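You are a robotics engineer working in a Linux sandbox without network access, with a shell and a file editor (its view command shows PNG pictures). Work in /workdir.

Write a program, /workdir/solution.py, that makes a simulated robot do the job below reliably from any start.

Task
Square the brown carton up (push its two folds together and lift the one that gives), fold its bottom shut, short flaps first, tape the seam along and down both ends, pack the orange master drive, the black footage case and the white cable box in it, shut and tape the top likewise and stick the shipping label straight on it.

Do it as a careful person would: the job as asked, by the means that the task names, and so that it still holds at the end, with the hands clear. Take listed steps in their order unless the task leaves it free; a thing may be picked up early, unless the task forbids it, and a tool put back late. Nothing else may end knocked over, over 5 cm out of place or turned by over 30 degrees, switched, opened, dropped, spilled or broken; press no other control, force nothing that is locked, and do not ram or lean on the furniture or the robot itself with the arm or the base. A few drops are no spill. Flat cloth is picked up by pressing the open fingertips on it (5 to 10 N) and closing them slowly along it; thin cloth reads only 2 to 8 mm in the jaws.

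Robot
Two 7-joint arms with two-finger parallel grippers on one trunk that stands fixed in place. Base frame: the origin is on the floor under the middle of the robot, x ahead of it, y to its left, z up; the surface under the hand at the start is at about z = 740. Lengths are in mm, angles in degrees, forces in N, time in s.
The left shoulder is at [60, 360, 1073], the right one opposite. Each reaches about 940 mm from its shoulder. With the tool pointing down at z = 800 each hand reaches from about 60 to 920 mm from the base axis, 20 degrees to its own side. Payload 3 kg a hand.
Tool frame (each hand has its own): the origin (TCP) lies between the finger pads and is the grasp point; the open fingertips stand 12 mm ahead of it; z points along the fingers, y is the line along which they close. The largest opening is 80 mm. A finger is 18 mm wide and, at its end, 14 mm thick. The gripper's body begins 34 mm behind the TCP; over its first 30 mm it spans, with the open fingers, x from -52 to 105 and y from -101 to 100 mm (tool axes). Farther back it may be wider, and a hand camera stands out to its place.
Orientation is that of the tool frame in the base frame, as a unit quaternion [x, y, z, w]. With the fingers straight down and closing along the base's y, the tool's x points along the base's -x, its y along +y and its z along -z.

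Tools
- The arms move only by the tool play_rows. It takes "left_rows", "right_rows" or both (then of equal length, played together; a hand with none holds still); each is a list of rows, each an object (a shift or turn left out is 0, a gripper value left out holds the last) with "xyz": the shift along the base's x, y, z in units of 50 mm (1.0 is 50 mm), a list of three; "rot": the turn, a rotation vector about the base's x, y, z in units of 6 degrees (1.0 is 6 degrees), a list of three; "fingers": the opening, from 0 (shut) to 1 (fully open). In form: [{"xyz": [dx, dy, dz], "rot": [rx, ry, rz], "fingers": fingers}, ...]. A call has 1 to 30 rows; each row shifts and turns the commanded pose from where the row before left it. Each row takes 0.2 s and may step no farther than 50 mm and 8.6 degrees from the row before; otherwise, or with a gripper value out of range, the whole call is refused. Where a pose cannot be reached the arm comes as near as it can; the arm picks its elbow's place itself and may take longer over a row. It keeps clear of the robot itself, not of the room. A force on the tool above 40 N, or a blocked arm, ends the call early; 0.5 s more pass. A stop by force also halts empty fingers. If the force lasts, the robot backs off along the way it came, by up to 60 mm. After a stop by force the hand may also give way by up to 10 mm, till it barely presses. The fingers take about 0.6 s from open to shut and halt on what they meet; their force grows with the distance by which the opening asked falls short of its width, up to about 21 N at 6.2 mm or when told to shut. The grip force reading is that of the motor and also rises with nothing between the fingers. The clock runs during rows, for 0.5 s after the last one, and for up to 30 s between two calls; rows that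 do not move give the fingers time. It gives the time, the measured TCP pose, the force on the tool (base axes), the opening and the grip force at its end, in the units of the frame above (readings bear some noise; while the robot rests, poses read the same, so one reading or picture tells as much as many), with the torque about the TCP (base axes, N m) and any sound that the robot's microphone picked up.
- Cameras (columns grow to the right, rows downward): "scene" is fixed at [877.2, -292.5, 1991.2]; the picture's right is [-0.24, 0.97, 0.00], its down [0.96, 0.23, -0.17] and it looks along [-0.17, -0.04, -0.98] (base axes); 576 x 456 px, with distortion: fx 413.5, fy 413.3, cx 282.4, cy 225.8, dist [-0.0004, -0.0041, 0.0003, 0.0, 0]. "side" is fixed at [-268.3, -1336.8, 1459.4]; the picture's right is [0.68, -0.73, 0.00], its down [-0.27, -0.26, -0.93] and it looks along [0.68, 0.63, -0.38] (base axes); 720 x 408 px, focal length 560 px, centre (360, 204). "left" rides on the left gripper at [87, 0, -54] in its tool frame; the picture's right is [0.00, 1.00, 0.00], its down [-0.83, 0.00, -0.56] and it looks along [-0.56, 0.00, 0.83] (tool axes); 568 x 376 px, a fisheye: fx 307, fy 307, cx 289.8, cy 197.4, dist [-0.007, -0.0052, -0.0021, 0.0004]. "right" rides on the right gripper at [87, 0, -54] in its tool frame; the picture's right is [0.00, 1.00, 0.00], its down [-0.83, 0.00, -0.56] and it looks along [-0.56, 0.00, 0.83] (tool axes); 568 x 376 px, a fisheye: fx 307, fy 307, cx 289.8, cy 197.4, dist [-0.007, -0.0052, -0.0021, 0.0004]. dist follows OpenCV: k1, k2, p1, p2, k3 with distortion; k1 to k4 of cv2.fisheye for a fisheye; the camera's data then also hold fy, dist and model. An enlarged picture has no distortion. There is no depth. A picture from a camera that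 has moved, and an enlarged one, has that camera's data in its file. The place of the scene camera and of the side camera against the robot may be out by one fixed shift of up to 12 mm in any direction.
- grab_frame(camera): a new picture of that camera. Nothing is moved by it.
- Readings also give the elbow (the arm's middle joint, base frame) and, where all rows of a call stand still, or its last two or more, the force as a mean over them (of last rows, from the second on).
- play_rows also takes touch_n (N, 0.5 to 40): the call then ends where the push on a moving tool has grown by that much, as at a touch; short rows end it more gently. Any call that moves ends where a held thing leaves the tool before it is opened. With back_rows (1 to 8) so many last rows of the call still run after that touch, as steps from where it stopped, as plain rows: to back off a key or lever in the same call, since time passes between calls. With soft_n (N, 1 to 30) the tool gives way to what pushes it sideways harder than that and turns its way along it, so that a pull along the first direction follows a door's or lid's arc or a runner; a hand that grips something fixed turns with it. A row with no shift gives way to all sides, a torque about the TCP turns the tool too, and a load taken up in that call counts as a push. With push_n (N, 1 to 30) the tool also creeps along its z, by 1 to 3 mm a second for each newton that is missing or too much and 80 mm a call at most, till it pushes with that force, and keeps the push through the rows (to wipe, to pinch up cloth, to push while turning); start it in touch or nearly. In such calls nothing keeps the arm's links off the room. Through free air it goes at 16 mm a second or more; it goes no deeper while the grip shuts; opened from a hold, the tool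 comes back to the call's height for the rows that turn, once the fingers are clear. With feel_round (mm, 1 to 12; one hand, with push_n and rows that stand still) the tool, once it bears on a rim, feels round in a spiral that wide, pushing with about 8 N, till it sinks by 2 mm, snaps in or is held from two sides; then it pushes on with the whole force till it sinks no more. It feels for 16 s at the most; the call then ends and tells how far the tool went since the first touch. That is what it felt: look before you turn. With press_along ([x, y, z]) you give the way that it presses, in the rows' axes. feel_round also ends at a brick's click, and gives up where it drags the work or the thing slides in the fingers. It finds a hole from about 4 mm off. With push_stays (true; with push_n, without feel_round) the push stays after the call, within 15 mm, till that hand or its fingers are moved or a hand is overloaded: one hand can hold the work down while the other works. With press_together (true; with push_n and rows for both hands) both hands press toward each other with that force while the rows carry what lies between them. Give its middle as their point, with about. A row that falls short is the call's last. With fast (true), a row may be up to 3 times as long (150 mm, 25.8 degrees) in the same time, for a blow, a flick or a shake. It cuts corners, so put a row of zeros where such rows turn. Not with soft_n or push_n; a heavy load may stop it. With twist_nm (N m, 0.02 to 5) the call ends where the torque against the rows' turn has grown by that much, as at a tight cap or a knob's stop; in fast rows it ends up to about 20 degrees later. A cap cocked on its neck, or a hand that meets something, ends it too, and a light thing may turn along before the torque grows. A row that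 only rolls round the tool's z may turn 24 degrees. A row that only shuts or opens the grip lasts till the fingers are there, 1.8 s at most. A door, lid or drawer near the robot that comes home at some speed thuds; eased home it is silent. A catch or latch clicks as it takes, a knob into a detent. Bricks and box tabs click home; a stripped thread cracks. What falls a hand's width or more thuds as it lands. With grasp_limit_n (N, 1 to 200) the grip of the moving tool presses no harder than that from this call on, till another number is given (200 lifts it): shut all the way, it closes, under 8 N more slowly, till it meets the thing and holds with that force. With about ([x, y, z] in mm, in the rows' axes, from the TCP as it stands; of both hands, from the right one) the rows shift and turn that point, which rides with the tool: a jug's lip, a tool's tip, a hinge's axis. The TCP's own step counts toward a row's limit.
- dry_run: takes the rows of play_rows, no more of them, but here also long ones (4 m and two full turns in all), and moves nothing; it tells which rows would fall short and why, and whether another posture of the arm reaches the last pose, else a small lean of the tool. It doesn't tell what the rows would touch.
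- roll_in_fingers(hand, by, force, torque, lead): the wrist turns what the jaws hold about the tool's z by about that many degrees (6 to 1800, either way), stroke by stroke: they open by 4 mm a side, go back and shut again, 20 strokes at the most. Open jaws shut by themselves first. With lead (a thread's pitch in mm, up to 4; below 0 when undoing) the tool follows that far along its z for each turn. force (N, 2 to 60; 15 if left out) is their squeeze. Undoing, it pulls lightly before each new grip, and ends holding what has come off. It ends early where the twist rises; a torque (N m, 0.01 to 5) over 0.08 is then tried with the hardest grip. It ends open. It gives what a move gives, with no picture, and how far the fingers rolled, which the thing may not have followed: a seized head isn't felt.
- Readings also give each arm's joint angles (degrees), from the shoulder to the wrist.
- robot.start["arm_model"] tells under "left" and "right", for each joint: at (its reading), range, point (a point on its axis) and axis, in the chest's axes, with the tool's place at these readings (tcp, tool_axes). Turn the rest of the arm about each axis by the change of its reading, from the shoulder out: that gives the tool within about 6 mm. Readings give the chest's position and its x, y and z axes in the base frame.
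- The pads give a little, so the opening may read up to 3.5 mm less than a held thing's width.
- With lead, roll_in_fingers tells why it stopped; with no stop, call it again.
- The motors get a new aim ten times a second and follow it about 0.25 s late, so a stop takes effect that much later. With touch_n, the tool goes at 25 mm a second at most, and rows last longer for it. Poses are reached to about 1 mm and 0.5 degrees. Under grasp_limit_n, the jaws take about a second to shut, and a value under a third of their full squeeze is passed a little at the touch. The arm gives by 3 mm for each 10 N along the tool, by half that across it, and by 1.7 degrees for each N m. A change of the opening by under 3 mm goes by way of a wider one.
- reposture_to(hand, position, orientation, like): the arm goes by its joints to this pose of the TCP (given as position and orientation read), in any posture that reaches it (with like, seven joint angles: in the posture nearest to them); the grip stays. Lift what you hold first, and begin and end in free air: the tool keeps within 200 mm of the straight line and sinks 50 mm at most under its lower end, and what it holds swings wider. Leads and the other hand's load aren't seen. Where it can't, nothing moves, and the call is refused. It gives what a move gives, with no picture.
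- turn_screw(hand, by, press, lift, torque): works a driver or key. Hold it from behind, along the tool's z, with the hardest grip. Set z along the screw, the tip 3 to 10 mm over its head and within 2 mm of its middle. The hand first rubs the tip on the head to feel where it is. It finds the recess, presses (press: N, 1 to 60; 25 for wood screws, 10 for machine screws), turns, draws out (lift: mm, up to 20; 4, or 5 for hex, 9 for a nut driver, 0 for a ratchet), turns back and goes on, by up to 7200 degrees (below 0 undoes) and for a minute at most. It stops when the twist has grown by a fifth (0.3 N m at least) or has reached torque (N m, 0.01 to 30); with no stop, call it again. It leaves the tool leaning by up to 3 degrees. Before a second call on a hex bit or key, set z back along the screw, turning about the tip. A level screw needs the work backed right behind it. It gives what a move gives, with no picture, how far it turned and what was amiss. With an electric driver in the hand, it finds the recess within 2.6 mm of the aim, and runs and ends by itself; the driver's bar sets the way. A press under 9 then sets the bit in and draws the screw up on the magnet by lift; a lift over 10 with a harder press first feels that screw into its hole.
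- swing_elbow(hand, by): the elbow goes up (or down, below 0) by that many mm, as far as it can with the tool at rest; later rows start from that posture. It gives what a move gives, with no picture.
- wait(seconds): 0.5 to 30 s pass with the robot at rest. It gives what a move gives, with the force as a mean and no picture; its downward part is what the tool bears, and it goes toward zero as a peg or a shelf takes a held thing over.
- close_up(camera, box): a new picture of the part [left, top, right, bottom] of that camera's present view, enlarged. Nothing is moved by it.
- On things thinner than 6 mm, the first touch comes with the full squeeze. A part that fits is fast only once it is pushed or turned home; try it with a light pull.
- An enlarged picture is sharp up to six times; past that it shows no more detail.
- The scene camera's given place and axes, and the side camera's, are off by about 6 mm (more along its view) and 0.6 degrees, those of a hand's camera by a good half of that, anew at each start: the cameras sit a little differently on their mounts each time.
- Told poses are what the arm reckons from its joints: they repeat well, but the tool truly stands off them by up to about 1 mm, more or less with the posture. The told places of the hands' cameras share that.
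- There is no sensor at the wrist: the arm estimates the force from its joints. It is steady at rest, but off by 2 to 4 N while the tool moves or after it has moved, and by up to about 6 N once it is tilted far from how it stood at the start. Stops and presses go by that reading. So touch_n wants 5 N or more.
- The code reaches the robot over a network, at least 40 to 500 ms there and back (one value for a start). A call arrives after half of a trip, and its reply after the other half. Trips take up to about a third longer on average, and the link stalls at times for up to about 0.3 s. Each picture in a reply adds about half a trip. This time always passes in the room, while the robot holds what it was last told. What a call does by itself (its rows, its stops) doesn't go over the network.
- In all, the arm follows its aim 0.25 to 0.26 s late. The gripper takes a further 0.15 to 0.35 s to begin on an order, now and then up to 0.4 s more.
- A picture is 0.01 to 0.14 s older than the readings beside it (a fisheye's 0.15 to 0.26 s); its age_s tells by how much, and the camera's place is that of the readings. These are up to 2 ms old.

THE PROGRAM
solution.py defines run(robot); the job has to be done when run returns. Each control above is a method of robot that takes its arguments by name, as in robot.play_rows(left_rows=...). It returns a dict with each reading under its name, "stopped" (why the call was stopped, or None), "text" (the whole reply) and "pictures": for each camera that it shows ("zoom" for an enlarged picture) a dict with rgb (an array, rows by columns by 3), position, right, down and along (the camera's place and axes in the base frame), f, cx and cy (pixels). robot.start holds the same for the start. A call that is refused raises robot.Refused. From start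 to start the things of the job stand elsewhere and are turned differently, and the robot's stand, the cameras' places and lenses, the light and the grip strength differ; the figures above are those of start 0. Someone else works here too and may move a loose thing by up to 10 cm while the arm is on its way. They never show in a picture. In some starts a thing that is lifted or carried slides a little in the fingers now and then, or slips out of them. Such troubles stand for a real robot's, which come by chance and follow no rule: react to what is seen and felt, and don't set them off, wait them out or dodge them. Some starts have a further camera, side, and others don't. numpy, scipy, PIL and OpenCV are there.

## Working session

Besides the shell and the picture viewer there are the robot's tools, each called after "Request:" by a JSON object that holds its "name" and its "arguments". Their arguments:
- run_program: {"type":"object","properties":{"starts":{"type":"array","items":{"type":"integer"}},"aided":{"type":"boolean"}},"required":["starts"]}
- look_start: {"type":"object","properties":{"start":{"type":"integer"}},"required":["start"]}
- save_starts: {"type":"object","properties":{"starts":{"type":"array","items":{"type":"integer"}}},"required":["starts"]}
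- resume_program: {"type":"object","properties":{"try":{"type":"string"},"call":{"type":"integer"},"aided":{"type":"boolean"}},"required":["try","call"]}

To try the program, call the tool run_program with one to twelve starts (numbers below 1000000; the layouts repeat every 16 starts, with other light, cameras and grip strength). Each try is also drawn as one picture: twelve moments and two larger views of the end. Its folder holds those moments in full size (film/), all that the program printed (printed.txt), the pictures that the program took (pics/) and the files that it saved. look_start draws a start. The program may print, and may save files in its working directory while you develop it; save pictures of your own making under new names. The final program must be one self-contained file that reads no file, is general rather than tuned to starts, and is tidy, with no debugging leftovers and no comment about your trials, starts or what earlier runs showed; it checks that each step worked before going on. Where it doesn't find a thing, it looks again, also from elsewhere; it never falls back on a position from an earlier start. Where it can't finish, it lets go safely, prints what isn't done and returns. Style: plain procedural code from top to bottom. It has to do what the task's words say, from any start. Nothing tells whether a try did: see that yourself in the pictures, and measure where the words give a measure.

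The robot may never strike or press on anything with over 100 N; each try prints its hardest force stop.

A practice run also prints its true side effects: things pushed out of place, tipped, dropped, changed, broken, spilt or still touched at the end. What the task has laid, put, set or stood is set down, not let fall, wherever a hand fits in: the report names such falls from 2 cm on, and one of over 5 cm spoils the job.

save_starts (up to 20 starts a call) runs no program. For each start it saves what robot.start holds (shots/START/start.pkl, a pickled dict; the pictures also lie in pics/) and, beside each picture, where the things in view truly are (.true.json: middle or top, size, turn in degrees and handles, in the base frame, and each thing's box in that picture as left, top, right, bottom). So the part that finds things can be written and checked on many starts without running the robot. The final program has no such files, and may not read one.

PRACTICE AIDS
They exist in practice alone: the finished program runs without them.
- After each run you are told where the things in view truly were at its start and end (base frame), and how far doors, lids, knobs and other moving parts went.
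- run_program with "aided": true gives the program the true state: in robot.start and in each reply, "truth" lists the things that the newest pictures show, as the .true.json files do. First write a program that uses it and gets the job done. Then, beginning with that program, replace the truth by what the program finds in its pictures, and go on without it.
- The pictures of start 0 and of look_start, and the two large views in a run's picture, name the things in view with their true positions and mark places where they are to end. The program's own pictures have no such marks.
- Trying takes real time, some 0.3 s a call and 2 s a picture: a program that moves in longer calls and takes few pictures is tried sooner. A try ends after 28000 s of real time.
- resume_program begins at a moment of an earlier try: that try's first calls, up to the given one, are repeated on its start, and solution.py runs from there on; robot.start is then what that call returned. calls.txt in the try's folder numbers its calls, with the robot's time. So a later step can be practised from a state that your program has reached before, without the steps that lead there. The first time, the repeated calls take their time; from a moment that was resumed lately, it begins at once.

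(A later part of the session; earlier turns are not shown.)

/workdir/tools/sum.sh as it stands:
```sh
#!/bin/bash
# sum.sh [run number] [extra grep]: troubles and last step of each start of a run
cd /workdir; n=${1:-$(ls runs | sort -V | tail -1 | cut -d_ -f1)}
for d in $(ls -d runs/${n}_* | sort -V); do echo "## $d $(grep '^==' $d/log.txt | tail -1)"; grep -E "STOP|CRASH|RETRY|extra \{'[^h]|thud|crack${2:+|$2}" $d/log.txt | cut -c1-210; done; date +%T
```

Request:
{"name": "run_program", "arguments": {"starts": [110,111,112,113,114,115,116,117,118,119], "aided": true}}

```text
start 110: the program ran to its end; ended at 1043 s after 480 calls; force stops 0; side effects: none; picture: runs/062_start110/film.png
truly, at the start (base frame, mm): brown carton middle [523.0, -182.0, 746.0], turned -91.0 degrees; orange master drive middle [607.0, 163.0, 755.0], turned -114.0 degrees; brown carton inside top [478.0, -182.0, 832.0], turned -91.0 degrees; black footage case middle [418.0, 64.0, 756.0], turned -26.0 degrees; white cable box middle [459.0, 221.0, 760.0], turned -166.0 degrees; shipping label middle [631.0, 41.0, 819.0], turned -91.0 degrees; brown carton left wall middle [523.0, -147.0, 753.0], turned to 2.0 degrees (shut 90.0, open 0.0); green packing mat middle [537.0, -267.0, 742.0], turned -91.0 degrees; label feeder middle [657.0, 41.0, 781.0], turned -91.0 degrees; brown carton left top flap middle [613.0, -148.0, 753.0], turned to 0.0 degrees (shut 90.0, open 0.0); brown carton front top flap middle [617.0, -183.0, 746.0], turned to 0.0 degrees (shut 90.0, open 0.0); brown carton back wall middle [520.0, -352.0, 756.0], turned to 178.0 degrees (shut 90.0, open 0.0); brown carton left bottom flap middle [433.0, -146.0, 753.0], turned to 0.0 degrees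 (shut 90.0, open 0.0); brown carton front bottom flap middle [429.0, -181.0, 746.0], turned to 0.0 degrees (shut 90.0, open 0.0); brown carton back top flap middle [614.0, -353.0, 756.0], turned to 0.0 degrees (shut 90.0, open 0.0); brown carton back bottom flap middle [427.0, -351.0, 756.0], turned to 0.0 degrees (shut 90.0, open 0.0)
truly, at the end (base frame, mm): brown carton middle [593.0, -366.0, 796.0], turned 179.0 degrees; orange master drive middle [593.0, -290.0, 758.0], turned 179.0 degrees; brown carton inside top [594.0, -279.0, 752.0], turned 179.0 degrees; black footage case middle [594.0, -293.0, 781.0], turned 0.0 degrees; white cable box middle [594.0, -291.0, 809.0], turned -180.0 degrees; shipping label middle [592.0, -239.0, 849.0], turned -90.0 degrees
truly, parts that move: brown carton left wall turns from 90 (shut) to 0 (open) degrees: 2 at the start, 2 to 133 on the way, 87.8 at the end; brown carton left top flap turns from 90 (shut) to 0 (open) degrees: 0 at the start, 0 to 161 on the way, 92 at the end; brown carton front top flap turns from 90 (shut) to 0 (open) degrees: 0 at the start, -0.5 to 90.4 on the way, 90.2 at the end; brown carton back wall turns from 90 (shut) to 0 (open) degrees: 178 at the start, 47 to 178 on the way, 92.2 at the end; brown carton left bottom flap turns from 90 (shut) to 0 (open) degrees: 0 at the start, 0 to 162.2 on the way, 89.7 at the end; brown carton front bottom flap turns from 90 (shut) to 0 (open) degrees: 0 at the start, -0.1 to 90.3 on the way, 90 at the end; brown carton back top flap turns from 90 (shut) to 0 (open) degrees: 0 at the start, 0 to 90.3 on the way, 90.2 at the end; brown carton back bottom flap turns from 90 (shut) to 0 (open) degrees: 0 at the start, 0 to 90.3 on the way, 90 at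 the end
Done: the carton is packed, taped and labelled.

start 111: the program ran to its end; ended at 1158 s after 443 calls; force stops 1, the hardest at 40 N; side effects: none; picture: runs/062_start111/film.png
truly, at the start (base frame, mm): brown carton middle [580.0, -135.0, 746.0], turned -90.0 degrees; orange master drive middle [473.0, 257.0, 755.0], turned 100.0 degrees; brown carton inside top [535.0, -135.0, 832.0], turned -90.0 degrees; black footage case middle [466.0, 38.0, 756.0], turned -88.0 degrees; white cable box middle [635.0, 266.0, 760.0], turned -126.0 degrees; shipping label middle [685.0, 90.0, 819.0], turned -90.0 degrees; brown carton back wall middle [580.0, -305.0, 756.0], turned to 178.0 degrees (shut 90.0, open 0.0); brown carton back top flap middle [674.0, -305.0, 756.0], turned to 0.0 degrees (shut 90.0, open 0.0); brown carton right wall middle [580.0, -340.0, 749.0], turned to 2.0 degrees (shut 90.0, open 0.0); green packing mat middle [595.0, -220.0, 742.0], turned -90.0 degrees; brown carton back bottom flap middle [486.0, -305.0, 756.0], turned to 0.0 degrees (shut 90.0, open 0.0); brown carton right bottom flap middle [490.0, -340.0, 749.0], turned to -0.0 degrees (shut 90.0, open 0.0); brown carton front top flap middle [674.0, -135.0, 746.0], turned to 0.0 degrees (shut 90.0, open 0.0); brown carton left wall middle [580.0, -100.0, 753.0], turned to 2.0 degrees (shut 90.0, open 0.0); brown carton left top flap middle [670.0, -100.0, 753.0], turned to 0.0 degrees (shut 90.0, open 0.0); label feeder middle [711.0, 90.0, 781.0], turned -90.0 degrees
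truly, at the end (base frame, mm): brown carton middle [596.0, -363.0, 796.0], turned -158.0 degrees; orange master drive middle [564.0, -296.0, 758.0], turned 22.0 degrees; brown carton inside top [563.0, -282.0, 752.0], turned -158.0 degrees; black footage case middle [566.0, -295.0, 781.0], turned -158.0 degrees; white cable box middle [564.0, -295.0, 809.0], turned -158.0 degrees; shipping label middle [546.0, -245.0, 849.0], turned -68.0 degrees
truly, parts that move: brown carton back wall turns from 90 (shut) to 0 (open) degrees: 178 at the start, 47.5 to 178 on the way, 92.2 at the end; brown carton back top flap turns from 90 (shut) to 0 (open) degrees: 0 at the start, -0.2 to 90.3 on the way, 90.2 at the end; brown carton right wall turns from 90 (shut) to 0 (open) degrees: 2 at the start, 2 to 132.5 on the way, 87.8 at the end; brown carton back bottom flap turns from 90 (shut) to 0 (open) degrees: 0 at the start, 0 to 90.3 on the way, 90 at the end; brown carton right bottom flap turns from 90 (shut) to 0 (open) degrees: -0 at the start, -0 to 163.9 on the way, 89.7 at the end; brown carton front top flap turns from 90 (shut) to 0 (open) degrees: 0 at the start, -0.4 to 90.4 on the way, 90.2 at the end; brown carton left wall turns from 90 (shut) to 0 (open) degrees: 2 at the start, 2 to 132.5 on the way, 87.8 at the end; brown carton left top flap turns from 90 (shut) to 0 (open) degrees: 0 at the start, 0 to 164.7 on the way, 92.4 at the end
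Done: the carton is packed, taped and labelled.

start 112: the program ran to its end; ended at 1167 s after 555 calls; force stops 0; side effects: none; picture: runs/062_start112/film.png
truly, at the start (base frame, mm): brown carton middle [622.0, -117.0, 746.0], turned -90.0 degrees; orange master drive middle [541.0, 68.0, 755.0], turned -88.0 degrees; brown carton inside top [577.0, -117.0, 832.0], turned -90.0 degrees; black footage case middle [659.0, 233.0, 756.0], turned -94.0 degrees; white cable box middle [515.0, 262.0, 760.0], turned 152.0 degrees; shipping label middle [726.0, 109.0, 819.0], turned -90.0 degrees; brown carton back wall middle [622.0, -287.0, 756.0], turned to 178.0 degrees (shut 90.0, open 0.0); green packing mat middle [637.0, -202.0, 742.0], turned -90.0 degrees; brown carton back bottom flap middle [528.0, -287.0, 756.0], turned to 0.0 degrees (shut 90.0, open 0.0); brown carton back top flap middle [716.0, -286.0, 756.0], turned to 0.0 degrees (shut 90.0, open 0.0); brown carton left wall middle [622.0, -82.0, 753.0], turned to 2.0 degrees (shut 90.0, open 0.0); brown carton front bottom flap middle [528.0, -117.0, 746.0], turned to 0.0 degrees (shut 90.0, open 0.0); brown carton front top flap middle [715.0, -116.0, 746.0], turned to 0.0 degrees (shut 90.0, open 0.0); brown carton left bottom flap middle [532.0, -82.0, 753.0], turned to 0.0 degrees (shut 90.0, open 0.0); brown carton left top flap middle [711.0, -81.0, 753.0], turned to 0.0 degrees (shut 90.0, open 0.0); label feeder middle [752.0, 109.0, 781.0], turned -90.0 degrees
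truly, at the end (base frame, mm): brown carton middle [614.0, -354.0, 796.0], turned -166.0 degrees; white cable box middle [593.0, -283.0, 809.0], turned -165.0 degrees; shipping label middle [579.0, -230.0, 849.0], turned -76.0 degrees
truly, parts that move: brown carton back wall turns from 90 (shut) to 0 (open) degrees: 178 at the start, 46.2 to 178 on the way, 92.2 at the end; brown carton back bottom flap turns from 90 (shut) to 0 (open) degrees: 0 at the start, 0 to 90.3 on the way, 90 at the end; brown carton back top flap turns from 90 (shut) to 0 (open) degrees: 0 at the start, 0 to 90.3 on the way, 90.1 at the end; brown carton left wall turns from 90 (shut) to 0 (open) degrees: 2 at the start, 2 to 133.8 on the way, 87.8 at the end; brown carton front bottom flap turns from 90 (shut) to 0 (open) degrees: 0 at the start, -0.2 to 90.3 on the way, 90 at the end; brown carton front top flap turns from 90 (shut) to 0 (open) degrees: 0 at the start, -0.4 to 90.3 on the way, 90.2 at the end; brown carton left bottom flap turns from 90 (shut) to 0 (open) degrees: 0 at the start, 0 to 163.3 on the way, 89.7 at the end; brown carton left top flap turns from 90 (shut) to 0 (open) degrees: 0 at the start, 0 to 163.3 on the way, 91.8 at the end
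An attempt to pack the orange master drive failed: stopped in row 14 (left hand): the held thing left the tool; the commanded pose is now the measured one
An attempt to tape the top failed: stopped in row 8 (right hand): the held thing left the tool; the commanded pose is now the measured one
An attempt to tape the top failed: stopped in row 8 (right hand): the held thing left the tool; the commanded pose is now the measured one
Done: the carton is packed, taped and labelled.

start 113: the program ran to its end; ended at 1167 s after 536 calls; force stops 0; side effects: none; picture: runs/062_start113/film.png
truly, at the start (base frame, mm): brown carton middle [495.0, -250.0, 746.0], turned -14.0 degrees; orange master drive middle [476.0, -9.0, 755.0], turned -83.0 degrees; brown carton inside top [485.0, -293.0, 832.0], turned -14.0 degrees; black footage case middle [528.0, 154.0, 756.0], turned -98.0 degrees; white cable box middle [438.0, 287.0, 756.0], turned 83.0 degrees; shipping label middle [585.0, 40.0, 819.0], turned -90.0 degrees; label feeder middle [611.0, 40.0, 781.0], turned -90.0 degrees; brown carton left bottom flap middle [440.0, -329.0, 753.0], turned to 0.0 degrees (shut 90.0, open 0.0); brown carton front bottom flap middle [473.0, -341.0, 746.0], turned to 0.0 degrees (shut 90.0, open 0.0); green packing mat middle [495.0, -270.0, 742.0], turned -90.0 degrees; brown carton left wall middle [461.0, -242.0, 753.0], turned to 2.0 degrees (shut 90.0, open 0.0); brown carton back bottom flap middle [638.0, -382.0, 756.0], turned to 0.0 degrees (shut 90.0, open 0.0); brown carton back wall middle [660.0, -291.0, 756.0], turned to 178.0 degrees (shut 90.0, open 0.0); brown carton right bottom flap middle [673.0, -386.0, 749.0], turned to -0.0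 degrees (shut 90.0, open 0.0); brown carton left top flap middle [483.0, -154.0, 753.0], turned to 0.0 degrees (shut 90.0, open 0.0); brown carton front top flap middle [518.0, -159.0, 746.0], turned to 0.0 degrees (shut 90.0, open 0.0)
truly, at the end (base frame, mm): brown carton middle [554.0, -368.0, 796.0], turned 180.0 degrees; brown carton inside top [555.0, -281.0, 752.0], turned 180.0 degrees; black footage case middle [556.0, -292.0, 781.0], turned 180.0 degrees; white cable box middle [555.0, -292.0, 809.0], turned -1.0 degrees; shipping label middle [553.0, -238.0, 849.0], turned -90.0 degrees
truly, parts that move: brown carton left bottom flap turns from 90 (shut) to 0 (open) degrees: 0 at the start, 0 to 163.6 on the way, 89.7 at the end; brown carton front bottom flap turns from 90 (shut) to 0 (open) degrees: 0 at the start, -0.2 to 90.3 on the way, 90 at the end; brown carton left wall turns from 90 (shut) to 0 (open) degrees: 2 at the start, 2 to 133 on the way, 87.8 at the end; brown carton back bottom flap turns from 90 (shut) to 0 (open) degrees: 0 at the start, 0 to 90.3 on the way, 90 at the end; brown carton back wall turns from 90 (shut) to 0 (open) degrees: 178 at the start, 47 to 178 on the way, 92.2 at the end; brown carton right bottom flap turns from 90 (shut) to 0 (open) degrees: -0 at the start, -0.1 to 163.6 on the way, 89.7 at the end; brown carton left top flap turns from 90 (shut) to 0 (open) degrees: 0 at the start, 0 to 164 on the way, 90.4 at the end; brown carton front top flap turns from 90 (shut) to 0 (open) degrees: 0 at the start, -0.7 to 90.3 on the way, 90.1 at the end
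An attempt to pack the black footage case failed: the black footage case was not felt
Done: the carton is packed, taped and labelled.

start 114: the program ran to its end; ended at 299 s after 167 calls; force stops 0; side effects: none; picture: runs/062_start114/film.png
truly, at the start (base frame, mm): brown carton middle [580.0, -185.0, 746.0], turned -90.0 degrees; orange master drive middle [479.0, 10.0, 755.0], turned -115.0 degrees; brown carton inside top [535.0, -185.0, 832.0], turned -90.0 degrees; black footage case middle [448.0, 135.0, 756.0], turned 100.0 degrees; white cable box middle [568.0, 217.0, 759.0], turned 79.0 degrees; shipping label middle [685.0, 40.0, 819.0], turned -90.0 degrees; brown carton back wall middle [580.0, -355.0, 756.0], turned to 178.0 degrees (shut 90.0, open 0.0); brown carton back top flap middle [674.0, -355.0, 756.0], turned to 0.0 degrees (shut 90.0, open 0.0); brown carton right wall middle [580.0, -390.0, 749.0], turned to 2.0 degrees (shut 90.0, open 0.0); brown carton right top flap middle [670.0, -390.0, 749.0], turned to -0.0 degrees (shut 90.0, open 0.0); brown carton back bottom flap middle [486.0, -355.0, 756.0], turned to 0.0 degrees (shut 90.0, open 0.0); green packing mat middle [595.0, -270.0, 742.0], turned -90.0 degrees; label feeder middle [711.0, 40.0, 781.0], turned -90.0 degrees; brown carton right bottom flap middle [490.0, -390.0, 749.0], turned to -0.0 degrees (shut 90.0, open 0.0); brown carton front top flap middle [674.0, -185.0, 746.0], turned to 0.0 degrees (shut 90.0, open 0.0); brown carton left wall middle [580.0, -150.0, 753.0], turned to 2.0 degrees (shut 90.0, open 0.0)
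truly, at the end (base frame, mm): brown carton middle [631.0, -227.0, 914.0], turned -79.0 degrees; orange master drive middle [479.0, 10.0, 755.0], turned -115.0 degrees; brown carton inside top [675.0, -218.0, 827.0], turned -79.0 degrees; black footage case middle [448.0, 135.0, 756.0], turned 100.0 degrees; white cable box middle [568.0, 217.0, 759.0], turned 79.0 degrees; shipping label middle [685.0, 40.0, 819.0], turned -90.0 degrees
truly, parts that move: brown carton back wall turns from 90 (shut) to 0 (open) degrees: 178 at the start, 47 to 178 on the way, 105.1 at the end; brown carton back top flap turns from 90 (shut) to 0 (open) degrees: 0 at the start, 0 to 1 on the way, 0.8 at the end; brown carton right wall turns from 90 (shut) to 0 (open) degrees: 2 at the start, 2 to 133 on the way, 74.9 at the end; brown carton right top flap turns from 90 (shut) to 0 (open) degrees: -0 at the start, -0 to 0.2 on the way, 0.2 at the end; brown carton back bottom flap turns from 90 (shut) to 0 (open) degrees: 0 at the start, 0 to 0 on the way, 0 at the end; brown carton right bottom flap turns from 90 (shut) to 0 (open) degrees: -0 at the start, -0 to -0 on the way, 0 at the end; brown carton front top flap turns from 90 (shut) to 0 (open) degrees: 0 at the start, 0 to 0.1 on the way, 0.1 at the end; brown carton left wall turns from 90 (shut) to 0 (open) degrees: 2 at the start, 2 to 133 on the way, 74.9 at the end
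An attempt to stand the carton bottom up failed: the carton slipped from between the hands
An attempt to fold the bottom shut failed: the flap is not between the fingers
An attempt to fold the bottom shut failed: the flap is not between the fingers
An attempt to fold the bottom shut failed: the flap is not between the fingers
An attempt to fold the bottom shut failed: the flap is not between the fingers
An attempt to fold the bottom shut failed: the flap is not between the fingers
An attempt to fold the bottom shut failed: the flap is not between the fingers
Not done: fold the bottom shut; tape the bottom; turn the carton over; pack the orange master drive; pack the black footage case; pack the white cable box; fold the top shut; tape the top; stick the label on

start 115: the program ran to its end; ended at 1053 s after 495 calls; force stops 0; side effects: none; picture: runs/062_start115/film.png
truly, at the start (base frame, mm): brown carton middle [492.0, -159.0, 746.0], turned -11.0 degrees; orange master drive middle [450.0, 100.0, 755.0], turned -88.0 degrees; brown carton inside top [484.0, -203.0, 832.0], turned -11.0 degrees; black footage case middle [576.0, 404.0, 752.0], turned 28.0 degrees; white cable box middle [407.0, 177.0, 760.0], turned -81.0 degrees; shipping label middle [635.0, 140.0, 819.0], turned -90.0 degrees; label feeder middle [661.0, 140.0, 781.0], turned -90.0 degrees; brown carton back bottom flap middle [642.0, -283.0, 756.0], turned to 0.0 degrees (shut 90.0, open 0.0); brown carton right bottom flap middle [677.0, -285.0, 749.0], turned to -0.0 degrees (shut 90.0, open 0.0); brown carton back wall middle [659.0, -190.0, 756.0], turned to 178.0 degrees (shut 90.0, open 0.0); brown carton front bottom flap middle [475.0, -251.0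, 746.0], turned to 0.0 degrees (shut 90.0, open 0.0); red tape gun middle [554.0, -516.0, 773.0], turned 10.0 degrees; green packing mat middle [545.0, -170.0, 742.0], turned -90.0 degrees; brown carton left top flap middle [474.0, -64.0, 753.0], turned to 0.0 degrees (shut 90.0, open 0.0); brown carton left bottom flap middle [441.0, -241.0, 753.0], turned to 0.0 degrees (shut 90.0, open 0.0); brown carton front top flap middle [510.0, -67.0, 746.0], turned to 0.0 degrees (shut 90.0, open 0.0)
truly, at the end (base frame, mm): brown carton middle [593.0, -368.0, 796.0], turned 180.0 degrees; orange master drive middle [591.0, -295.0, 758.0], turned 179.0 degrees; brown carton inside top [593.0, -282.0, 752.0], turned 180.0 degrees; black footage case middle [590.0, -294.0, 781.0], turned 0.0 degrees; white cable box middle [589.0, -295.0, 809.0], turned 180.0 degrees; shipping label middle [591.0, -240.0, 849.0], turned -90.0 degrees
truly, parts that move: brown carton back bottom flap turns from 90 (shut) to 0 (open) degrees: 0 at the start, 0 to 90.4 on the way, 90 at the end; brown carton right bottom flap turns from 90 (shut) to 0 (open) degrees: -0 at the start, -0.1 to 165.9 on the way, 89.7 at the end; brown carton back wall turns from 90 (shut) to 0 (open) degrees: 178 at the start, 47.3 to 178 on the way, 92.2 at the end; brown carton front bottom flap turns from 90 (shut) to 0 (open) degrees: 0 at the start, -0.2 to 90.4 on the way, 90 at the end; brown carton left top flap turns from 90 (shut) to 0 (open) degrees: 0 at the start, 0 to 164.1 on the way, 90.7 at the end; brown carton left bottom flap turns from 90 (shut) to 0 (open) degrees: 0 at the start, 0 to 164.8 on the way, 89.7 at the end; brown carton front top flap turns from 90 (shut) to 0 (open)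 degrees: 0 at the start, -0.7 to 90.3 on the way, 90.1 at the end; brown carton left wall turns from 90 (shut) to 0 (open) degrees: 2 at the start, 2 to 132.7 on the way, 87.8 at the end
Done: the carton is packed, taped and labelled.

start 116: the program ran to its end; ended at 1053 s after 474 calls; force stops 0; side effects: none; picture: runs/062_start116/film.png
truly, at the start (base frame, mm): brown carton middle [656.0, -181.0, 746.0], turned -90.0 degrees; orange master drive middle [583.0, 24.0, 755.0], turned 96.0 degrees; brown carton inside top [611.0, -181.0, 832.0], turned -90.0 degrees; black footage case middle [567.0, 122.0, 756.0], turned -46.0 degrees; white cable box middle [644.0, 314.0, 758.0], turned 171.0 degrees; shipping label middle [785.0, 90.0, 819.0], turned -90.0 degrees; brown carton left wall middle [656.0, -146.0, 753.0], turned to 2.0 degrees (shut 90.0, open 0.0); green packing mat middle [695.0, -220.0, 742.0], turned -90.0 degrees; brown carton back wall middle [656.0, -351.0, 756.0], turned to 178.0 degrees (shut 90.0, open 0.0); brown carton front bottom flap middle [562.0, -181.0, 746.0], turned to 0.0 degrees (shut 90.0, open 0.0); brown carton left bottom flap middle [566.0, -146.0, 753.0], turned to 0.0 degrees (shut 90.0, open 0.0); brown carton front top flap middle [750.0, -181.0, 746.0], turned to 0.0 degrees (shut 90.0, open 0.0); brown carton left top flap middle [746.0, -146.0, 753.0], turned to 0.0 degrees (shut 90.0, open 0.0); brown carton back bottom flap middle [562.0, -351.0, 756.0], turned to 0.0 degrees (shut 90.0, open 0.0); brown carton back top flap middle [749.0, -351.0, 756.0], turned to 0.0 degrees (shut 90.0, open 0.0); brown carton right wall middle [656.0, -386.0, 749.0], turned to 2.0 degrees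 (shut 90.0, open 0.0)
truly, at the end (base frame, mm): brown carton middle [630.0, -346.0, 796.0], turned -170.0 degrees; orange master drive middle [616.0, -273.0, 758.0], turned 10.0 degrees; brown carton inside top [615.0, -260.0, 752.0], turned -170.0 degrees; black footage case middle [616.0, -273.0, 781.0], turned 10.0 degrees; white cable box middle [618.0, -272.0, 809.0], turned -170.0 degrees; shipping label middle [605.0, -219.0, 849.0], turned -79.0 degrees
truly, parts that move: brown carton left wall turns from 90 (shut) to 0 (open) degrees: 2 at the start, 2 to 133.7 on the way, 87.8 at the end; brown carton back wall turns from 90 (shut) to 0 (open) degrees: 178 at the start, 46.3 to 178 on the way, 92.2 at the end; brown carton front bottom flap turns from 90 (shut) to 0 (open) degrees: 0 at the start, -0.4 to 90.3 on the way, 90 at the end; brown carton left bottom flap turns from 90 (shut) to 0 (open) degrees: 0 at the start, 0 to 162.4 on the way, 89.7 at the end; brown carton front top flap turns from 90 (shut) to 0 (open) degrees: 0 at the start, -0.5 to 90.4 on the way, 90.2 at the end; brown carton left top flap turns from 90 (shut) to 0 (open) degrees: 0 at the start, 0 to 161.6 on the way, 94.5 at the end; brown carton back bottom flap turns from 90 (shut) to 0 (open) degrees: 0 at the start, 0 to 90.3 on the way, 90 at the end; brown carton back top flap turns from 90 (shut) to 0 (open) degrees: 0 at the start, 0 to 90.4 on the way, 90.2 at the end
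Done: the carton is packed, taped and labelled.

start 117: the program ran to its end; ended at 1158 s after 459 calls; force stops 0; side effects: none; picture: runs/062_start117/film.png
truly, at the start (base frame, mm): brown carton middle [530.0, -135.0, 746.0], turned -90.0 degrees; orange master drive middle [577.0, 264.0, 755.0], turned 50.0 degrees; brown carton inside top [485.0, -135.0, 832.0], turned -90.0 degrees; black footage case middle [445.0, 135.0, 756.0], turned -93.0 degrees; white cable box middle [432.0, 239.0, 760.0], turned -86.0 degrees; shipping label middle [635.0, 90.0, 819.0], turned -90.0 degrees; brown carton back wall middle [530.0, -305.0, 756.0], turned to 178.0 degrees (shut 90.0, open 0.0); brown carton back bottom flap middle [436.0, -305.0, 756.0], turned to 0.0 degrees (shut 90.0, open 0.0); green packing mat middle [545.0, -220.0, 742.0], turned -90.0 degrees; brown carton right wall middle [530.0, -340.0, 749.0], turned to 2.0 degrees (shut 90.0, open 0.0); brown carton right bottom flap middle [440.0, -340.0, 749.0], turned to -0.0 degrees (shut 90.0, open 0.0); label feeder middle [661.0, 90.0, 781.0], turned -90.0 degrees; brown carton front bottom flap middle [436.0, -135.0, 746.0], turned to 0.0 degrees (shut 90.0, open 0.0); brown carton back top flap middle [624.0, -305.0, 756.0], turned to 0.0 degrees (shut 90.0, open 0.0); brown carton left wall middle [530.0, -100.0, 753.0], turned to 2.0 degrees (shut 90.0, open 0.0); brown carton left bottom flap middle [440.0, -100.0, 753.0], turned to 0.0 degrees (shut 90.0, open 0.0)
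truly, at the end (base frame, mm): brown carton middle [592.0, -367.0, 796.0], turned -180.0 degrees; orange master drive middle [589.0, -290.0, 758.0], turned 1.0 degrees; brown carton inside top [592.0, -281.0, 752.0], turned -180.0 degrees; black footage case middle [589.0, -291.0, 781.0], turned -180.0 degrees; white cable box middle [589.0, -292.0, 809.0], turned -180.0 degrees; shipping label middle [591.0, -239.0, 849.0], turned -90.0 degrees
truly, parts that move: brown carton back wall turns from 90 (shut) to 0 (open) degrees: 178 at the start, 47.4 to 178 on the way, 92.2 at the end; brown carton back bottom flap turns from 90 (shut) to 0 (open) degrees: 0 at the start, -1.5 to 90.4 on the way, 90 at the end; brown carton right wall turns from 90 (shut) to 0 (open) degrees: 2 at the start, 2 to 132.6 on the way, 87.8 at the end; brown carton right bottom flap turns from 90 (shut) to 0 (open) degrees: -0 at the start, -0 to 165.1 on the way, 89.7 at the end; brown carton front bottom flap turns from 90 (shut) to 0 (open) degrees: 0 at the start, -0.2 to 90.4 on the way, 90 at the end; brown carton back top flap turns from 90 (shut) to 0 (open) degrees: 0 at the start, 0 to 90.4 on the way, 90.2 at the end; brown carton left wall turns from 90 (shut) to 0 (open) degrees: 2 at the start, 2 to 132.6 on the way, 87.8 at the end; brown carton left bottom flap turns from 90 (shut) to 0 (open) degrees: 0 at the start, 0 to 161.5 on the way, 89.7 at the end
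Done: the carton is packed, taped and labelled.

start 118: the program ran to its end; ended at 1253 s after 489 calls; force stops 0; side effects: none; picture: runs/062_start118/film.png
truly, at the start (base frame, mm): brown carton middle [622.0, -134.0, 746.0], turned -91.0 degrees; orange master drive middle [555.0, 32.0, 755.0], turned 92.0 degrees; brown carton inside top [577.0, -134.0, 832.0], turned -91.0 degrees; black footage case middle [680.0, 229.0, 756.0], turned 10.0 degrees; white cable box middle [571.0, 170.0, 760.0], turned 35.0 degrees; shipping label middle [730.0, 89.0, 819.0], turned -91.0 degrees; label feeder middle [756.0, 89.0, 781.0], turned -91.0 degrees; brown carton back bottom flap middle [526.0, -303.0, 756.0], turned to 0.0 degrees (shut 90.0, open 0.0); brown carton right bottom flap middle [529.0, -338.0, 749.0], turned to -0.0 degrees (shut 90.0, open 0.0); brown carton front bottom flap middle [528.0, -133.0, 746.0], turned to 0.0 degrees (shut 90.0, open 0.0); brown carton back wall middle [620.0, -304.0, 756.0], turned to 178.0 degrees (shut 90.0, open 0.0); brown carton left bottom flap middle [532.0, -98.0, 753.0], turned to 0.0 degrees (shut 90.0, open 0.0); green packing mat middle [636.0, -219.0, 742.0], turned -91.0 degrees; brown carton right wall middle [619.0, -339.0, 749.0], turned to 2.0 degrees (shut 90.0, open 0.0); brown carton left wall middle [622.0, -99.0, 753.0], turned to 2.0 degrees (shut 90.0, open 0.0); brown carton back top flap middle [714.0, -305.0, 756.0], turned to 0.0 degrees (shut 90.0, open 0.0)
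truly, at the end (base frame, mm): brown carton middle [619.0, -352.0, 796.0], turned -164.0 degrees; orange master drive middle [598.0, -282.0, 758.0], turned 15.0 degrees; brown carton inside top [596.0, -269.0, 752.0], turned -164.0 degrees; black footage case middle [597.0, -281.0, 781.0], turned 15.0 degrees; white cable box middle [597.0, -281.0, 809.0], turned 15.0 degrees; shipping label middle [585.0, -226.0, 849.0], turned -75.0 degrees
truly, parts that move: brown carton back bottom flap turns from 90 (shut) to 0 (open) degrees: 0 at the start, 0 to 90.4 on the way, 90 at the end; brown carton right bottom flap turns from 90 (shut) to 0 (open) degrees: -0 at the start, -0 to 164.7 on the way, 89.7 at the end; brown carton front bottom flap turns from 90 (shut) to 0 (open) degrees: 0 at the start, -0.2 to 90.4 on the way, 90 at the end; brown carton back wall turns from 90 (shut) to 0 (open) degrees: 178 at the start, 47.9 to 178 on the way, 92.2 at the end; brown carton left bottom flap turns from 90 (shut) to 0 (open) degrees: 0 at the start, 0 to 164.6 on the way, 89.7 at the end; brown carton right wall turns from 90 (shut) to 0 (open) degrees: 2 at the start, 2 to 132.1 on the way, 87.8 at the end; brown carton left wall turns from 90 (shut) to 0 (open) degrees: 2 at the start, 2 to 132.1 on the way, 87.8 at the end; brown carton back top flap turns from 90 (shut) to 0 (open) degrees: 0 at the start, 0 to 90.3 on the way, 90.1 at the end
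Done: the carton is packed, taped and labelled.

start 119: the program ran to its end; ended at 1214 s after 503 calls; force stops 0; side effects: none; picture: runs/062_start119/film.png
truly, at the start (base frame, mm): brown carton middle [530.0, -235.0, 746.0], turned -90.0 degrees; orange master drive middle [450.0, -50.0, 755.0], turned -88.0 degrees; brown carton inside top [485.0, -235.0, 832.0], turned -90.0 degrees; black footage case middle [477.0, 217.0, 752.0], turned -116.0 degrees; white cable box middle [441.0, 42.0, 760.0], turned -112.0 degrees; shipping label middle [635.0, -10.0, 819.0], turned -90.0 degrees; brown carton back bottom flap middle [436.0, -405.0, 756.0], turned to 0.0 degrees (shut 90.0, open 0.0); brown carton right bottom flap middle [440.0, -440.0, 749.0], turned to -0.0 degrees (shut 90.0, open 0.0); brown carton back wall middle [530.0, -405.0, 756.0], turned to 178.0 degrees (shut 90.0, open 0.0); brown carton right wall middle [530.0, -440.0, 749.0], turned to 2.0 degrees (shut 90.0, open 0.0); label feeder middle [661.0, -10.0, 781.0], turned -90.0 degrees; green packing mat middle [545.0, -320.0, 742.0], turned -90.0 degrees; brown carton front bottom flap middle [436.0, -235.0, 746.0], turned to 0.0 degrees (shut 90.0, open 0.0); brown carton back top flap middle [624.0, -405.0, 756.0], turned to 0.0 degrees (shut 90.0, open 0.0); brown carton left bottom flap middle [440.0, -200.0, 753.0], turned to 0.0 degrees (shut 90.0, open 0.0); brown carton left wall middle [530.0, -200.0, 753.0], turned to 2.0 degrees (shut 90.0, open 0.0)
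truly, at the end (base frame, mm): brown carton middle [594.0, -382.0, 796.0], turned 180.0 degrees; orange master drive middle [591.0, -311.0, 758.0], turned 180.0 degrees; brown carton inside top [594.0, -295.0, 752.0], turned 180.0 degrees; black footage case middle [592.0, -309.0, 781.0], turned -180.0 degrees; white cable box middle [591.0, -309.0, 809.0], turned 180.0 degrees; shipping label middle [591.0, -252.0, 849.0], turned -90.0 degrees
truly, parts that move: brown carton back bottom flap turns from 90 (shut) to 0 (open) degrees: 0 at the start, 0 to 90.3 on the way, 90 at the end; brown carton right bottom flap turns from 90 (shut) to 0 (open) degrees: -0 at the start, -0 to 162.4 on the way, 89.7 at the end; brown carton back wall turns from 90 (shut) to 0 (open) degrees: 178 at the start, 46.1 to 178 on the way, 92.2 at the end; brown carton right wall turns from 90 (shut) to 0 (open) degrees: 2 at the start, 2 to 133.9 on the way, 87.8 at the end; brown carton front bottom flap turns from 90 (shut) to 0 (open) degrees: 0 at the start, -0.5 to 90.3 on the way, 90 at the end; brown carton back top flap turns from 90 (shut) to 0 (open) degrees: 0 at the start, -0.1 to 90.4 on the way, 90.1 at the end; brown carton left bottom flap turns from 90 (shut) to 0 (open) degrees: 0 at the start, 0 to 163.5 on the way, 89.7 at the end; brown carton left wall turns from 90 (shut) to 0 (open) degrees: 2 at the start, 2 to 133.9 on the way, 87.8 at the end
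Done: the carton is packed, taped and labelled.
```

```bash
cd /workdir; tools/sum.sh 062; sed -n '/^== 1/,/^== 3/p' runs/062_start114/log.txt | cut -c1-220 | head -50
```

```text
## runs/062_start110 == 11 stick the label on [call 418] t=912.3 real=1029
   [245] extra {'left hand out of reach, approached as far as the arm can': 'row 1'}
   [268] extra {'left hand out of reach, approached as far as the arm can': 'row 1'}
   [290] extra {'left hand out of reach, approached as far as the arm can': 'row 1'}
## runs/062_start111 == 11 stick the label on [call 396] t=1040.3 real=1120
   [72] STOP stopped in row 1 (left hand): the held thing left the tool; the commanded pose is now the measured one
   [224] extra {'left hand out of reach, approached as far as the arm can': 'row 1'}
   [247] extra {'left hand out of reach, approached as far as the arm can': 'row 1'}
   [269] extra {'left hand out of reach, approached as far as the arm can': 'row 1'}
   [298] STOP stopped in row 1 (left hand): the held thing left the tool; the commanded pose is now the measured one
   [378] STOP stopped in row 1 (right hand): the held thing left the tool; the commanded pose is now the measured one
   [380] STOP stopped in row 3 (right hand): the force on the tool passed its limit at 40 N (the readings are from after the stop); th
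## runs/062_start112 == 11 stick the label on [call 508] t=1072.0 real=1233
   [72] STOP stopped in row 1 (right hand): the held thing left the tool; the commanded pose is now the measured one
   [76] STOP stopped in row 1 (left hand): the held thing left the tool; the commanded pose is now the measured one
   [229] extra {'heard': 'thud'}
   [229] STOP stopped in row 14 (left hand): the held thing left the tool; the commanded pose is now the measured one
RETRY [229] Unfinished('stopped in row 14 (left hand): the held thing left the tool; the commanded pose is now the measured one') require:116 < move:171 < go:177 < carry_item:1337 < pack_item:1469 < succeeds:16
   [258] extra {'left hand out of reach, approached as far as the arm can': 'row 1'}
   [296] extra {'left hand out of reach, approached as far as the arm can': 'row 1'}
   [318] extra {'left hand out of reach, approached as far as the arm can': 'row 1'}
   [347] STOP stopped in row 1 (left hand): the held thing left the tool; the commanded pose is now the measured one
   [351] STOP stopped in row 1 (right hand): the held thing left the tool; the commanded pose is now the measured one
   [401] STOP stopped in row 8 (right hand): the held thing left the tool; the commanded pose is now the measured one
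RETRY [401] Unfinished('stopped in row 8 (right hand): the held thing left the tool; the commanded pose is now the measured one') require:116 < move:171 < go:177 < take_gun:1178 < run_tape:1202 < tape_seam:1288
   [465] extra {'heard': 'thud'}
   [465] STOP stopped in row 8 (right hand): the held thing left the tool; the commanded pose is now the measured one
RETRY [465] Unfinished('stopped in row 8 (right hand): the held thing left the tool; the commanded pose is now the measured one') require:116 < move:171 < go:177 < put_back:252 < run_tape:1252 < tape_seam:1288 
## runs/062_start113 == 11 stick the label on [call 474] t=1033.5 real=1137
   [277] extra {'left hand out of reach, approached as far as the arm can': 'row 1'}
RETRY [298] Unfinished('the black footage case was not felt') require:116 < drag_item:1365 < move_item_aside:1398 < pack_item:1464 < succeeds:1604
   [319] extra {'left hand out of reach, approached as far as the arm can': 'row 1'}
   [341] extra {'left hand out of reach, approached as far as the arm can': 'row 1'}
   [370] STOP stopped in row 1 (right hand): the held thing left the tool; the commanded pose is now the measured one
## runs/062_start114 == 3 fold the bottom shut [call 84] t=183.0 real=164
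RETRY [59] Unfinished('the carton slipped from between the hands') require:116 < roll:932 < stand_bottom_up:951 < succeeds:1604
RETRY [89] Unfinished('the flap is not between the fingers') require:116 < slide_carton:987 < fold_shut:1052 < succeeds:1604
RETRY [103] Unfinished('the flap is not between the fingers') require:116 < slide_carton:987 < fold_shut:1052 < succeeds:1604
RETRY [117] Unfinished('the flap is not between the fingers') require:116 < slide_carton:987 < fold_shut:1052 < succeeds:1604
RETRY [131] Unfinished('the flap is not between the fingers') require:116 < slide_carton:987 < fold_shut:1052 < succeeds:1604
RETRY [145] Unfinished('the flap is not between the fingers') require:116 < slide_carton:987 < fold_shut:1052 < succeeds:1604
RETRY [159] Unfinished('the flap is not between the fingers') require:116 < slide_carton:987 < fold_shut:1052 < succeeds:1604
## runs/062_start115 == 11 stick the label on [call 433] t=926.4 real=1057
   [111] STOP stopped in row 1 (left hand): the held thing left the tool; the commanded pose is now the measured one
   [260] extra {'left hand out of reach, approached as far as the arm can': 'row 1'}
   [283] extra {'left hand out of reach, approached as far as the arm can': 'row 1'}
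   [305] extra {'left hand out of reach, approached as far as the arm can': 'row 1'}
   [334] STOP stopped in row 1 (left hand): the held thing left the tool; the commanded pose is now the measured one
## runs/062_start116 == 11 stick the label on [call 427] t=957.4 real=1113
   [71] STOP stopped in row 1 (right hand): the held thing left the tool; the commanded pose is now the measured one
   [75] STOP stopped in row 1 (right hand): the held thing left the tool; the commanded pose is now the measured one
   [212] extra {'left hand out of reach, approached as far as the arm can': 'row 1'}
   [249] extra {'left hand out of reach, approached as far as the arm can': 'row 1'}
   [272] extra {'left hand out of reach, approached as far as the arm can': 'row 1'}
   [294] extra {'left hand out of reach, approached as far as the arm can': 'row 1'}
   [327] STOP stopped in row 1 (left hand): the held thing left the tool; the commanded pose is now the measured one
## runs/062_start117 == 11 stick the label on [call 397] t=1008.7 real=1108
   [224] extra {'left hand out of reach, approached as far as the arm can': 'row 1'}
   [247] extra {'left hand out of reach, approached as far as the arm can': 'row 1'}
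   [269] extra {'left hand out of reach, approached as far as the arm can': 'row 1'}
## runs/062_start118 == 11 stick the label on [call 442] t=1140.8 real=1258
   [227] extra {'left hand out of reach, approached as far as the arm can': 'row 1'}
   [264] extra {'left hand out of reach, approached as far as the arm can': 'row 1'}
   [287] extra {'left hand out of reach, approached as far as the arm can': 'row 1'}
   [309] extra {'left hand out of reach, approached as far as the arm can': 'row 1'}
## runs/062_start119 == 11 stick the label on [call 441] t=1066.0 real=1143
   [231] extra {'left hand out of reach, approached as far as the arm can': 'row 1'}
   [268] extra {'left hand out of reach, approached as far as the arm can': 'row 1'}
   [291] extra {'left hand out of reach, approached as far as the arm can': 'row 1'}
   [313] extra {'left hand out of reach, approached as far as the arm can': 'row 1'}
01:28:11
== 1 square the carton up [call 20] t=29.8 real=21
   orang 479,11,-25 c0.83 err 0.4,0.5,-0
   black 449,135,10 c0.42 err 1.1,0.5,0
   white 568,217,-11 c0.50 err 0.4,0.2,-0
flat [ 580.9 -270.4  -90. ]
[30] beside |l 555,-49,758 F-1,1,0 |r 555,-475,762 F-1,1,2 o20  
[31] pushed |l 557,-56,757 d1,7,-1 F-1,16,1 |r 555,-467,763 d-1,-8,-0 F1,-16,-1 o22  
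[33] 55 |l 555,-53,761 d-1,2,-1 F0,6,-3 |r 555,-397,898 d-1,-3,1 F-0,-6,4 o21 rw56 
[36] 88 |l 555,-170,809 F-1,2,-1 |r 556,-417,933 d-0,-3,5 F-0,-1,16 o19 rw104 
[41] 130 |l 514,-96,1009 F-1,1,-0 |r 555,-298,886 d-1,-1,-2 F0,1,0 o20 rw133 
   [45] FLIP left q-164,86,126,134,-60,112,53 at 148,740,1120
[49] carton 584.8,-280.2,-90.4,-3.3 c0.26 yaw -90.0 
== 2 stand the carton bottom up [call 49] t=106.6 real=102
[50] carton 584.7,-280.2,-90.4,-3.4 c0.26 yaw -90.0 
[55] beside |l 585,-163,861 d-1,3,0 F-2,6,4 q16,47,28,98,126,31,-31 |r 583,-465,861 d-1,-3,0 F3,-2,1 q-18,34,-14,118,76,86,-21 rw70 
[56] squeezed |l 586,-170,863 d0,9,2 e1.5 F-4,19,11 |r 584,-456,864 d0,-7,3 e1.5 F4,-12,6 rw78 
[57] rolled |l 603,-129,885 d1,3,-2 F-3,7,1 q8,48,29,95,79,48,92 |r 647,-402,886 d-0,-4,-0 F2,-3,-0 q-11,56,-14,72,53,117,79 rw90 
RETRY [59] Unfinished('the carton slipped from between the hands') require:116 < roll:932 < stand_bottom_up:951 < succeeds:1604
[59] then |l 595,-103,971 F-2,-0,-0 q6,31,33,108,87,34,50 |r 625,-478,971 F0,3,-0 q-15,34,-17,95,57,102,38 rw89 
[69] carton 620.8,-262.4,-81.4,10.4 c0.21 yaw -81.0 
[74] beside |l 601,-130,860 F-2,2,0 q17,44,25,102,141,33,-39 |r 645,-423,860 F0,3,0 q-26,41,2,104,67,83,-14 rw88 
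[75] squeezed |l 604,-140,861 d1,4,0 F-2,8,1 |r 643,-413,860 d-0,-4,-0 F2,-5,0 rw89 
[76] rolled |l 603,-128,885 d1,4,-1 F-4,8,0 q5,50,34,95,76,46,92 |r 648,-402,886 d1,-4,-1 F3,-4,-0 q-17,56,-4,72,46,113,82 rw89 
[84] carton 672.4,-223.8,-79.1,0.7 c0.16 yaw -79.0 
== 3 fold the bottom shut [call 84] t=183.0 real=164
```

```bash
cd /workdir && for d in runs/062_* runs/053_*; do echo -n "${d#runs/} "; sed -n '/^== 2/,/^== 3/p' $d/log.txt | grep -E "carton [0-9]|beside|squeezed|rolled" | sed -E 's/ q[-0-9,]+//g; s/\|[lr] [-0-9,]+//g; s/ d[-0-9,]+//g; s/ e[0-9.]+//g; s/^\[[0-9]+\]//; s/carton [-0-9.]+,[-0-9.]+,[-0-9.]+,//; s/yaw [-0-9.]+//; s/err [-0-9.,]+//' | tr '\n' ';' | tr -s ' '; echo; done; sed -n '/^== 10/,/^== 11/p' runs/062_start111/log.txt | cut -c1-220 | tail -22; grep -B8 -A8 "not felt" runs/062_start113/log.txt | cut -c1-200
```

```text
062_start110  -0.4 c0.25 ; beside F2,-1,-6 F-3,-3,-1 rw76 ; squeezed F2,8,1 F-1,-9,0 rw88 ; rolled F1,7,-3 F-0,-9,-1 rw89 ; 0.4 c0.33 ;
062_start111  -0.2 c0.28 ; beside F-0,0,-0 F-1,-0,-1 rw76 ; squeezed F-1,8,2 F3,-4,3 rw89 ; rolled F-4,9,-1 F1,-7,-2 rw92 ; 0.2 c0.33 ;
062_start112  0.7 c0.25 ; beside F0,1,1 F-2,-5,-2 rw76 ; squeezed F-4,10,6 F-1,-10,1 rw88 ; rolled F-4,8,0 F2,-13,1 rw91 ; -0.9 c0.30 ;
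062_start113  -3.1 c0.20 ; beside F1,-1,-1 F-0,-1,0 rw74 ; squeezed F-0,8,6 F1,-5,3 rw88 ; rolled F2,3,-0 F2,-4,0 rw89 ; -0.3 c0.29 ;
062_start114  -3.4 c0.26 ; beside F-2,6,4 F3,-2,1 rw70 ; squeezed F-4,19,11 F4,-12,6 rw78 ; rolled F-3,7,1 F2,-3,-0 rw90 ; 10.4 c0.21 ; beside F-2,2,0 F0,3,0 rw88 ; squeezed F-2,8,1 F2,-5,0 rw89 ; rolled F-4,8,0 F3,-4,-0 rw89 ; 0.7 c0.16 ;
062_start115  -0.0 c0.24 ; beside F3,0,-4 F1,-3,-6 rw75 ; squeezed F-0,9,2 F3,-9,-0 rw87 ; rolled F-2,7,-3 F1,-11,-3 rw91 ; -0.5 c0.28 ;
062_start116  0.7 c0.27 ; beside F2,4,-1 F-0,1,-2 rw76 ; squeezed F0,10,4 F0,-4,2 rw89 ; rolled F-2,11,-0 F4,-6,-2 rw91 ; -0.6 c0.31 ;
062_start117  0.5 c0.26 ; beside F4,-2,3 F-3,0,2 rw75 ; squeezed F3,6,6 F-2,-7,3 rw89 ; rolled F1,6,1 F-2,-6,0 rw88 ; 2.8 c0.27 ;
062_start118  -0.6 c0.30 ; beside F2,-1,-2 F-1,-3,-3 rw76 ; squeezed F-0,9,2 F3,-9,-0 rw86 ; rolled F-1,4,-2 F1,-6,-2 rw91 ; 0.4 c0.32 ;
062_start119  0.0 c0.27 ; beside F-0,0,-2 F1,-5,0 rw76 ; squeezed F-1,9,0 F2,-10,4 rw89 ; rolled F0,9,-3 F2,-10,0 rw90 ; 0.4 c0.32 ;
053_start25  0.2 c0.20 ; beside F-3,-2,3 F-0,-1,4 rw76 ; squeezed F-4,6,9 F1,-6,7 rw88 ; rolled F-3,3,3 F0,-5,3 rw90 ; -0.2 c0.30 ;
053_start27  -4.5 c0.28 ; beside F-2,2,2 F1,2,-1 rw78 ; squeezed F-4,12,7 F1,-6,4 rw89 ; rolled F-2,11,3 F2,-4,0 rw91 ; -0.7 c0.28 ;
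053_start29  -2.0 c0.24 ; beside F-1,-1,0 F0,0,1 rw75 ; squeezed F-3,10,5 F3,-6,3 rw88 ; rolled F-2,9,-1 F2,-6,3 rw90 ; 0.5 c0.30 ;
053_start31  0.8 c0.26 ; beside F-3,1,1 F2,1,1 rw76 ; squeezed F-6,9,4 F4,-5,4 rw89 ; rolled F-5,8,0 F4,-6,1 rw91 ; 0.5 c0.31 ;
053_start33  -2.1 c0.23 ; beside F-4,-0,-1 F1,1,-1 rw76 ; squeezed F-4,9,4 F2,-6,3 rw88 ; rolled F-2,6,-0 F3,-6,-1 rw90 ; 1.3 c0.25 ;
053_start42  9.1 c0.32 ; beside F4,2,0 F2,-5,1 rw70 ; squeezed F0,14,10 o79 F4,-13,6 rw79 ; rolled F-0,5,-1 F5,-7,0 rw90 ; -0.8 c0.33 ;
053_start48  -0.9 c0.23 ; beside F2,1,-1 F0,-0,-1 rw76 ; squeezed F2,10,3 F0,-6,2 rw88 ; rolled F2,4,2 F2,-6,-1 rw90 ; 1.4 c0.26 ;
053_start54  -0.3 c0.28 ; beside F0,-2,-1 F2,-1,-1 rw76 ; squeezed F-1,6,4 F3,-9,4 rw89 ; rolled F-0,6,-2 F4,-9,1 rw91 ; -0.1 c0.31 ;
053_start56  -0.7 c0.29 ; beside F1,-1,0 F-2,1,2 rw75 ; squeezed F-0,6,3 F-0,-3,4 rw89 ; rolled F-1,5,-1 F2,-6,-0 rw90 ; 0.7 c0.30 ;
053_start60  -0.1 c0.29 ; beside F2,3,3 F1,0,1 rw76 ; squeezed F0,10,6 F4,-6,4 rw88 ; rolled F1,7,2 F0,-6,-0 rw90 ; 0.4 c0.31 ;
   [349-350] SHIFTED red tape gun by 4,0,0 to 611,-569,773 yaw 11.0 tilt 0
[351] grasp |r 589,-594,769 F1,3,-2 o22 bb90 bt90 fb90 ft90 lt93 rb90 rt93 rw88 
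[355] pressed 7 |l 491,-311,864 d-0,-1,8 F-1,0,14 o76 q56,52,5,77,-43,37,76 |r 714,-230,979 e2.2 F6,3,-6 o23 q-23,58,25,70,55,104,58 bb90 bt90 fb90 ft90 lt92 rb90 rt93 rw88 rip1
[358] free |r 613,-271,1022 d-2,-0,-1 F-0,1,-4 o22 bb90 bt90 fb90 ft90 lt92 rb90 rt93 rw88 rip3
[360] mid |r 574,-286,1034 d-2,0,3 e0.9 F2,1,7 o22 bb90 bt90 fb90 ft90 lt92 rb90 rt93 rw88 rip7
[362] side |l 534,-216,864 d1,1,7 F-4,3,15 o76 q19,48,33,97,-36,20,1 |r 574,-286,1034 d-2,0,3 e0.9 F1,3,6 o22 q-39,31,28,107,55,106,32 bb90 bt90 ft90 lb90 lt92 rt93 rip7
[364] top reach 168.5 |r 452,-333,1034 d-1,1,3 F2,3,6 o22 q-46,16,24,127,50,112,20 bb90 bt90 ft90 lb90 lt92 rt93 rip12
[366] near |l 534,-217,864 d1,-0,7 F-3,1,13 o76 q19,48,33,97,-36,20,1 |r 266,-406,845 d-2,2,1 F1,2,-5 o22 q-63,32,19,142,22,92,-88 bb90 bt90 ft90 lb90 lt92 rt93 rip12
[367] down 5 35 rip |r 272,-403,844 d5,4,1 F-6,-1,-3 o22 bb90 bt90 ft90 lb90 lt92 rt93 rip13
[368] down 5 35 rip, rip |r 273,-403,810 d6,5,2 F-5,-1,-3 o22 bb90 bt90 ft90 lb90 lt92 rt93 rip15
heard rrrrrrrrrrrrrrr
[370] cut 45 wall -14.8 |r 349,-376,949 e1.4 F-4,1,-5 o22 bb90 bt90 ft90 lb90 lt92 rt93 
   [371] extra {'heard': 'snap'}
[371] cut 38 wall -14.8 |r 367,-368,960 e1.8 F-7,-4,0 o22 bb90 bt90 ft90 lb90 lt92 rt93 
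rips 0 snaps 1
   [375] FLIP left q-74,24,104,135,-13,32,-32 at 533,74,1056
   [378] STOP stopped in row 1 (right hand): the held thing left the tool; the commanded pose is now the measured one
   [380] STOP stopped in row 3 (right hand): the force on the tool passed its limit at 40 N (the readings are from after the stop); th
[385] carton 560.4,-285.6,21.9,-2.2 c0.32,0.30 yaw -158.0 or:-1,-11,758/0 bl:0,-11,781/0 wh:-1,-11,809/0 
   tape end -1 0.47 along 0.30
   tape end 1 0.65
== 11 stick the label on [call 396] t=1040.3 real=1120
== 7 pack the black footage case [call 285] t=628.5 real=631
[289] carton 526.5,-210.9,32.0,-2.9 c0.29 yaw -148.0 or:0,-12,759/1 
   black 529,156,-8 c0.35 err 1.3,1.7,0
   white 438,289,-7 c0.47 err 0.3,1.5,0
spot black footage case [529.3 155.7  -7.9] [487.  171.   -7.9] -20 30
drag black footage case [529.3 155.7  -7.9] [487.  171.   -7.9] -30 0
   hand sees 0.97
   [296-297] SHIFTED black footage case by -79,-22,0 to 449,132,756 yaw -99.0 tilt 0
RETRY [298] Unfinished('the black footage case was not felt') require:116 < drag_item:1365 < move_item_aside:1398 < pack_item:1464 < succeeds:1604
[298] then |l 529,156,773 F0,-1,0 q23,28,1,133,-1,19,-6 |r 150,-740,1120 F-1,2,0 o50 q-77,-30,0,141,0,69,-2 bb90 fb90 lb90 rb90 
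[308] carton 526.6,-210.8,32.0,-2.8 c0.29 yaw -148.0 or:0,-12,759/1 
   black 449,133,-9 c0.35 err 0.4,1.4,0
   white 438,289,-7 c0.47 err 0.3,1.5,0
   hand sees 0.97
[317] grasp |l 460,132,767 F-0,-0,1 o50 bb90 fb90 lb90 rb90 
[318] over |l 541,-233,981 F0,1,-1 o50 q43,49,14,58,-11,76,-3 bb90 fb90 lb90 rw88 
   [319] extra {'left hand out of reach, approached as far as the arm can': 'row 1'}
```

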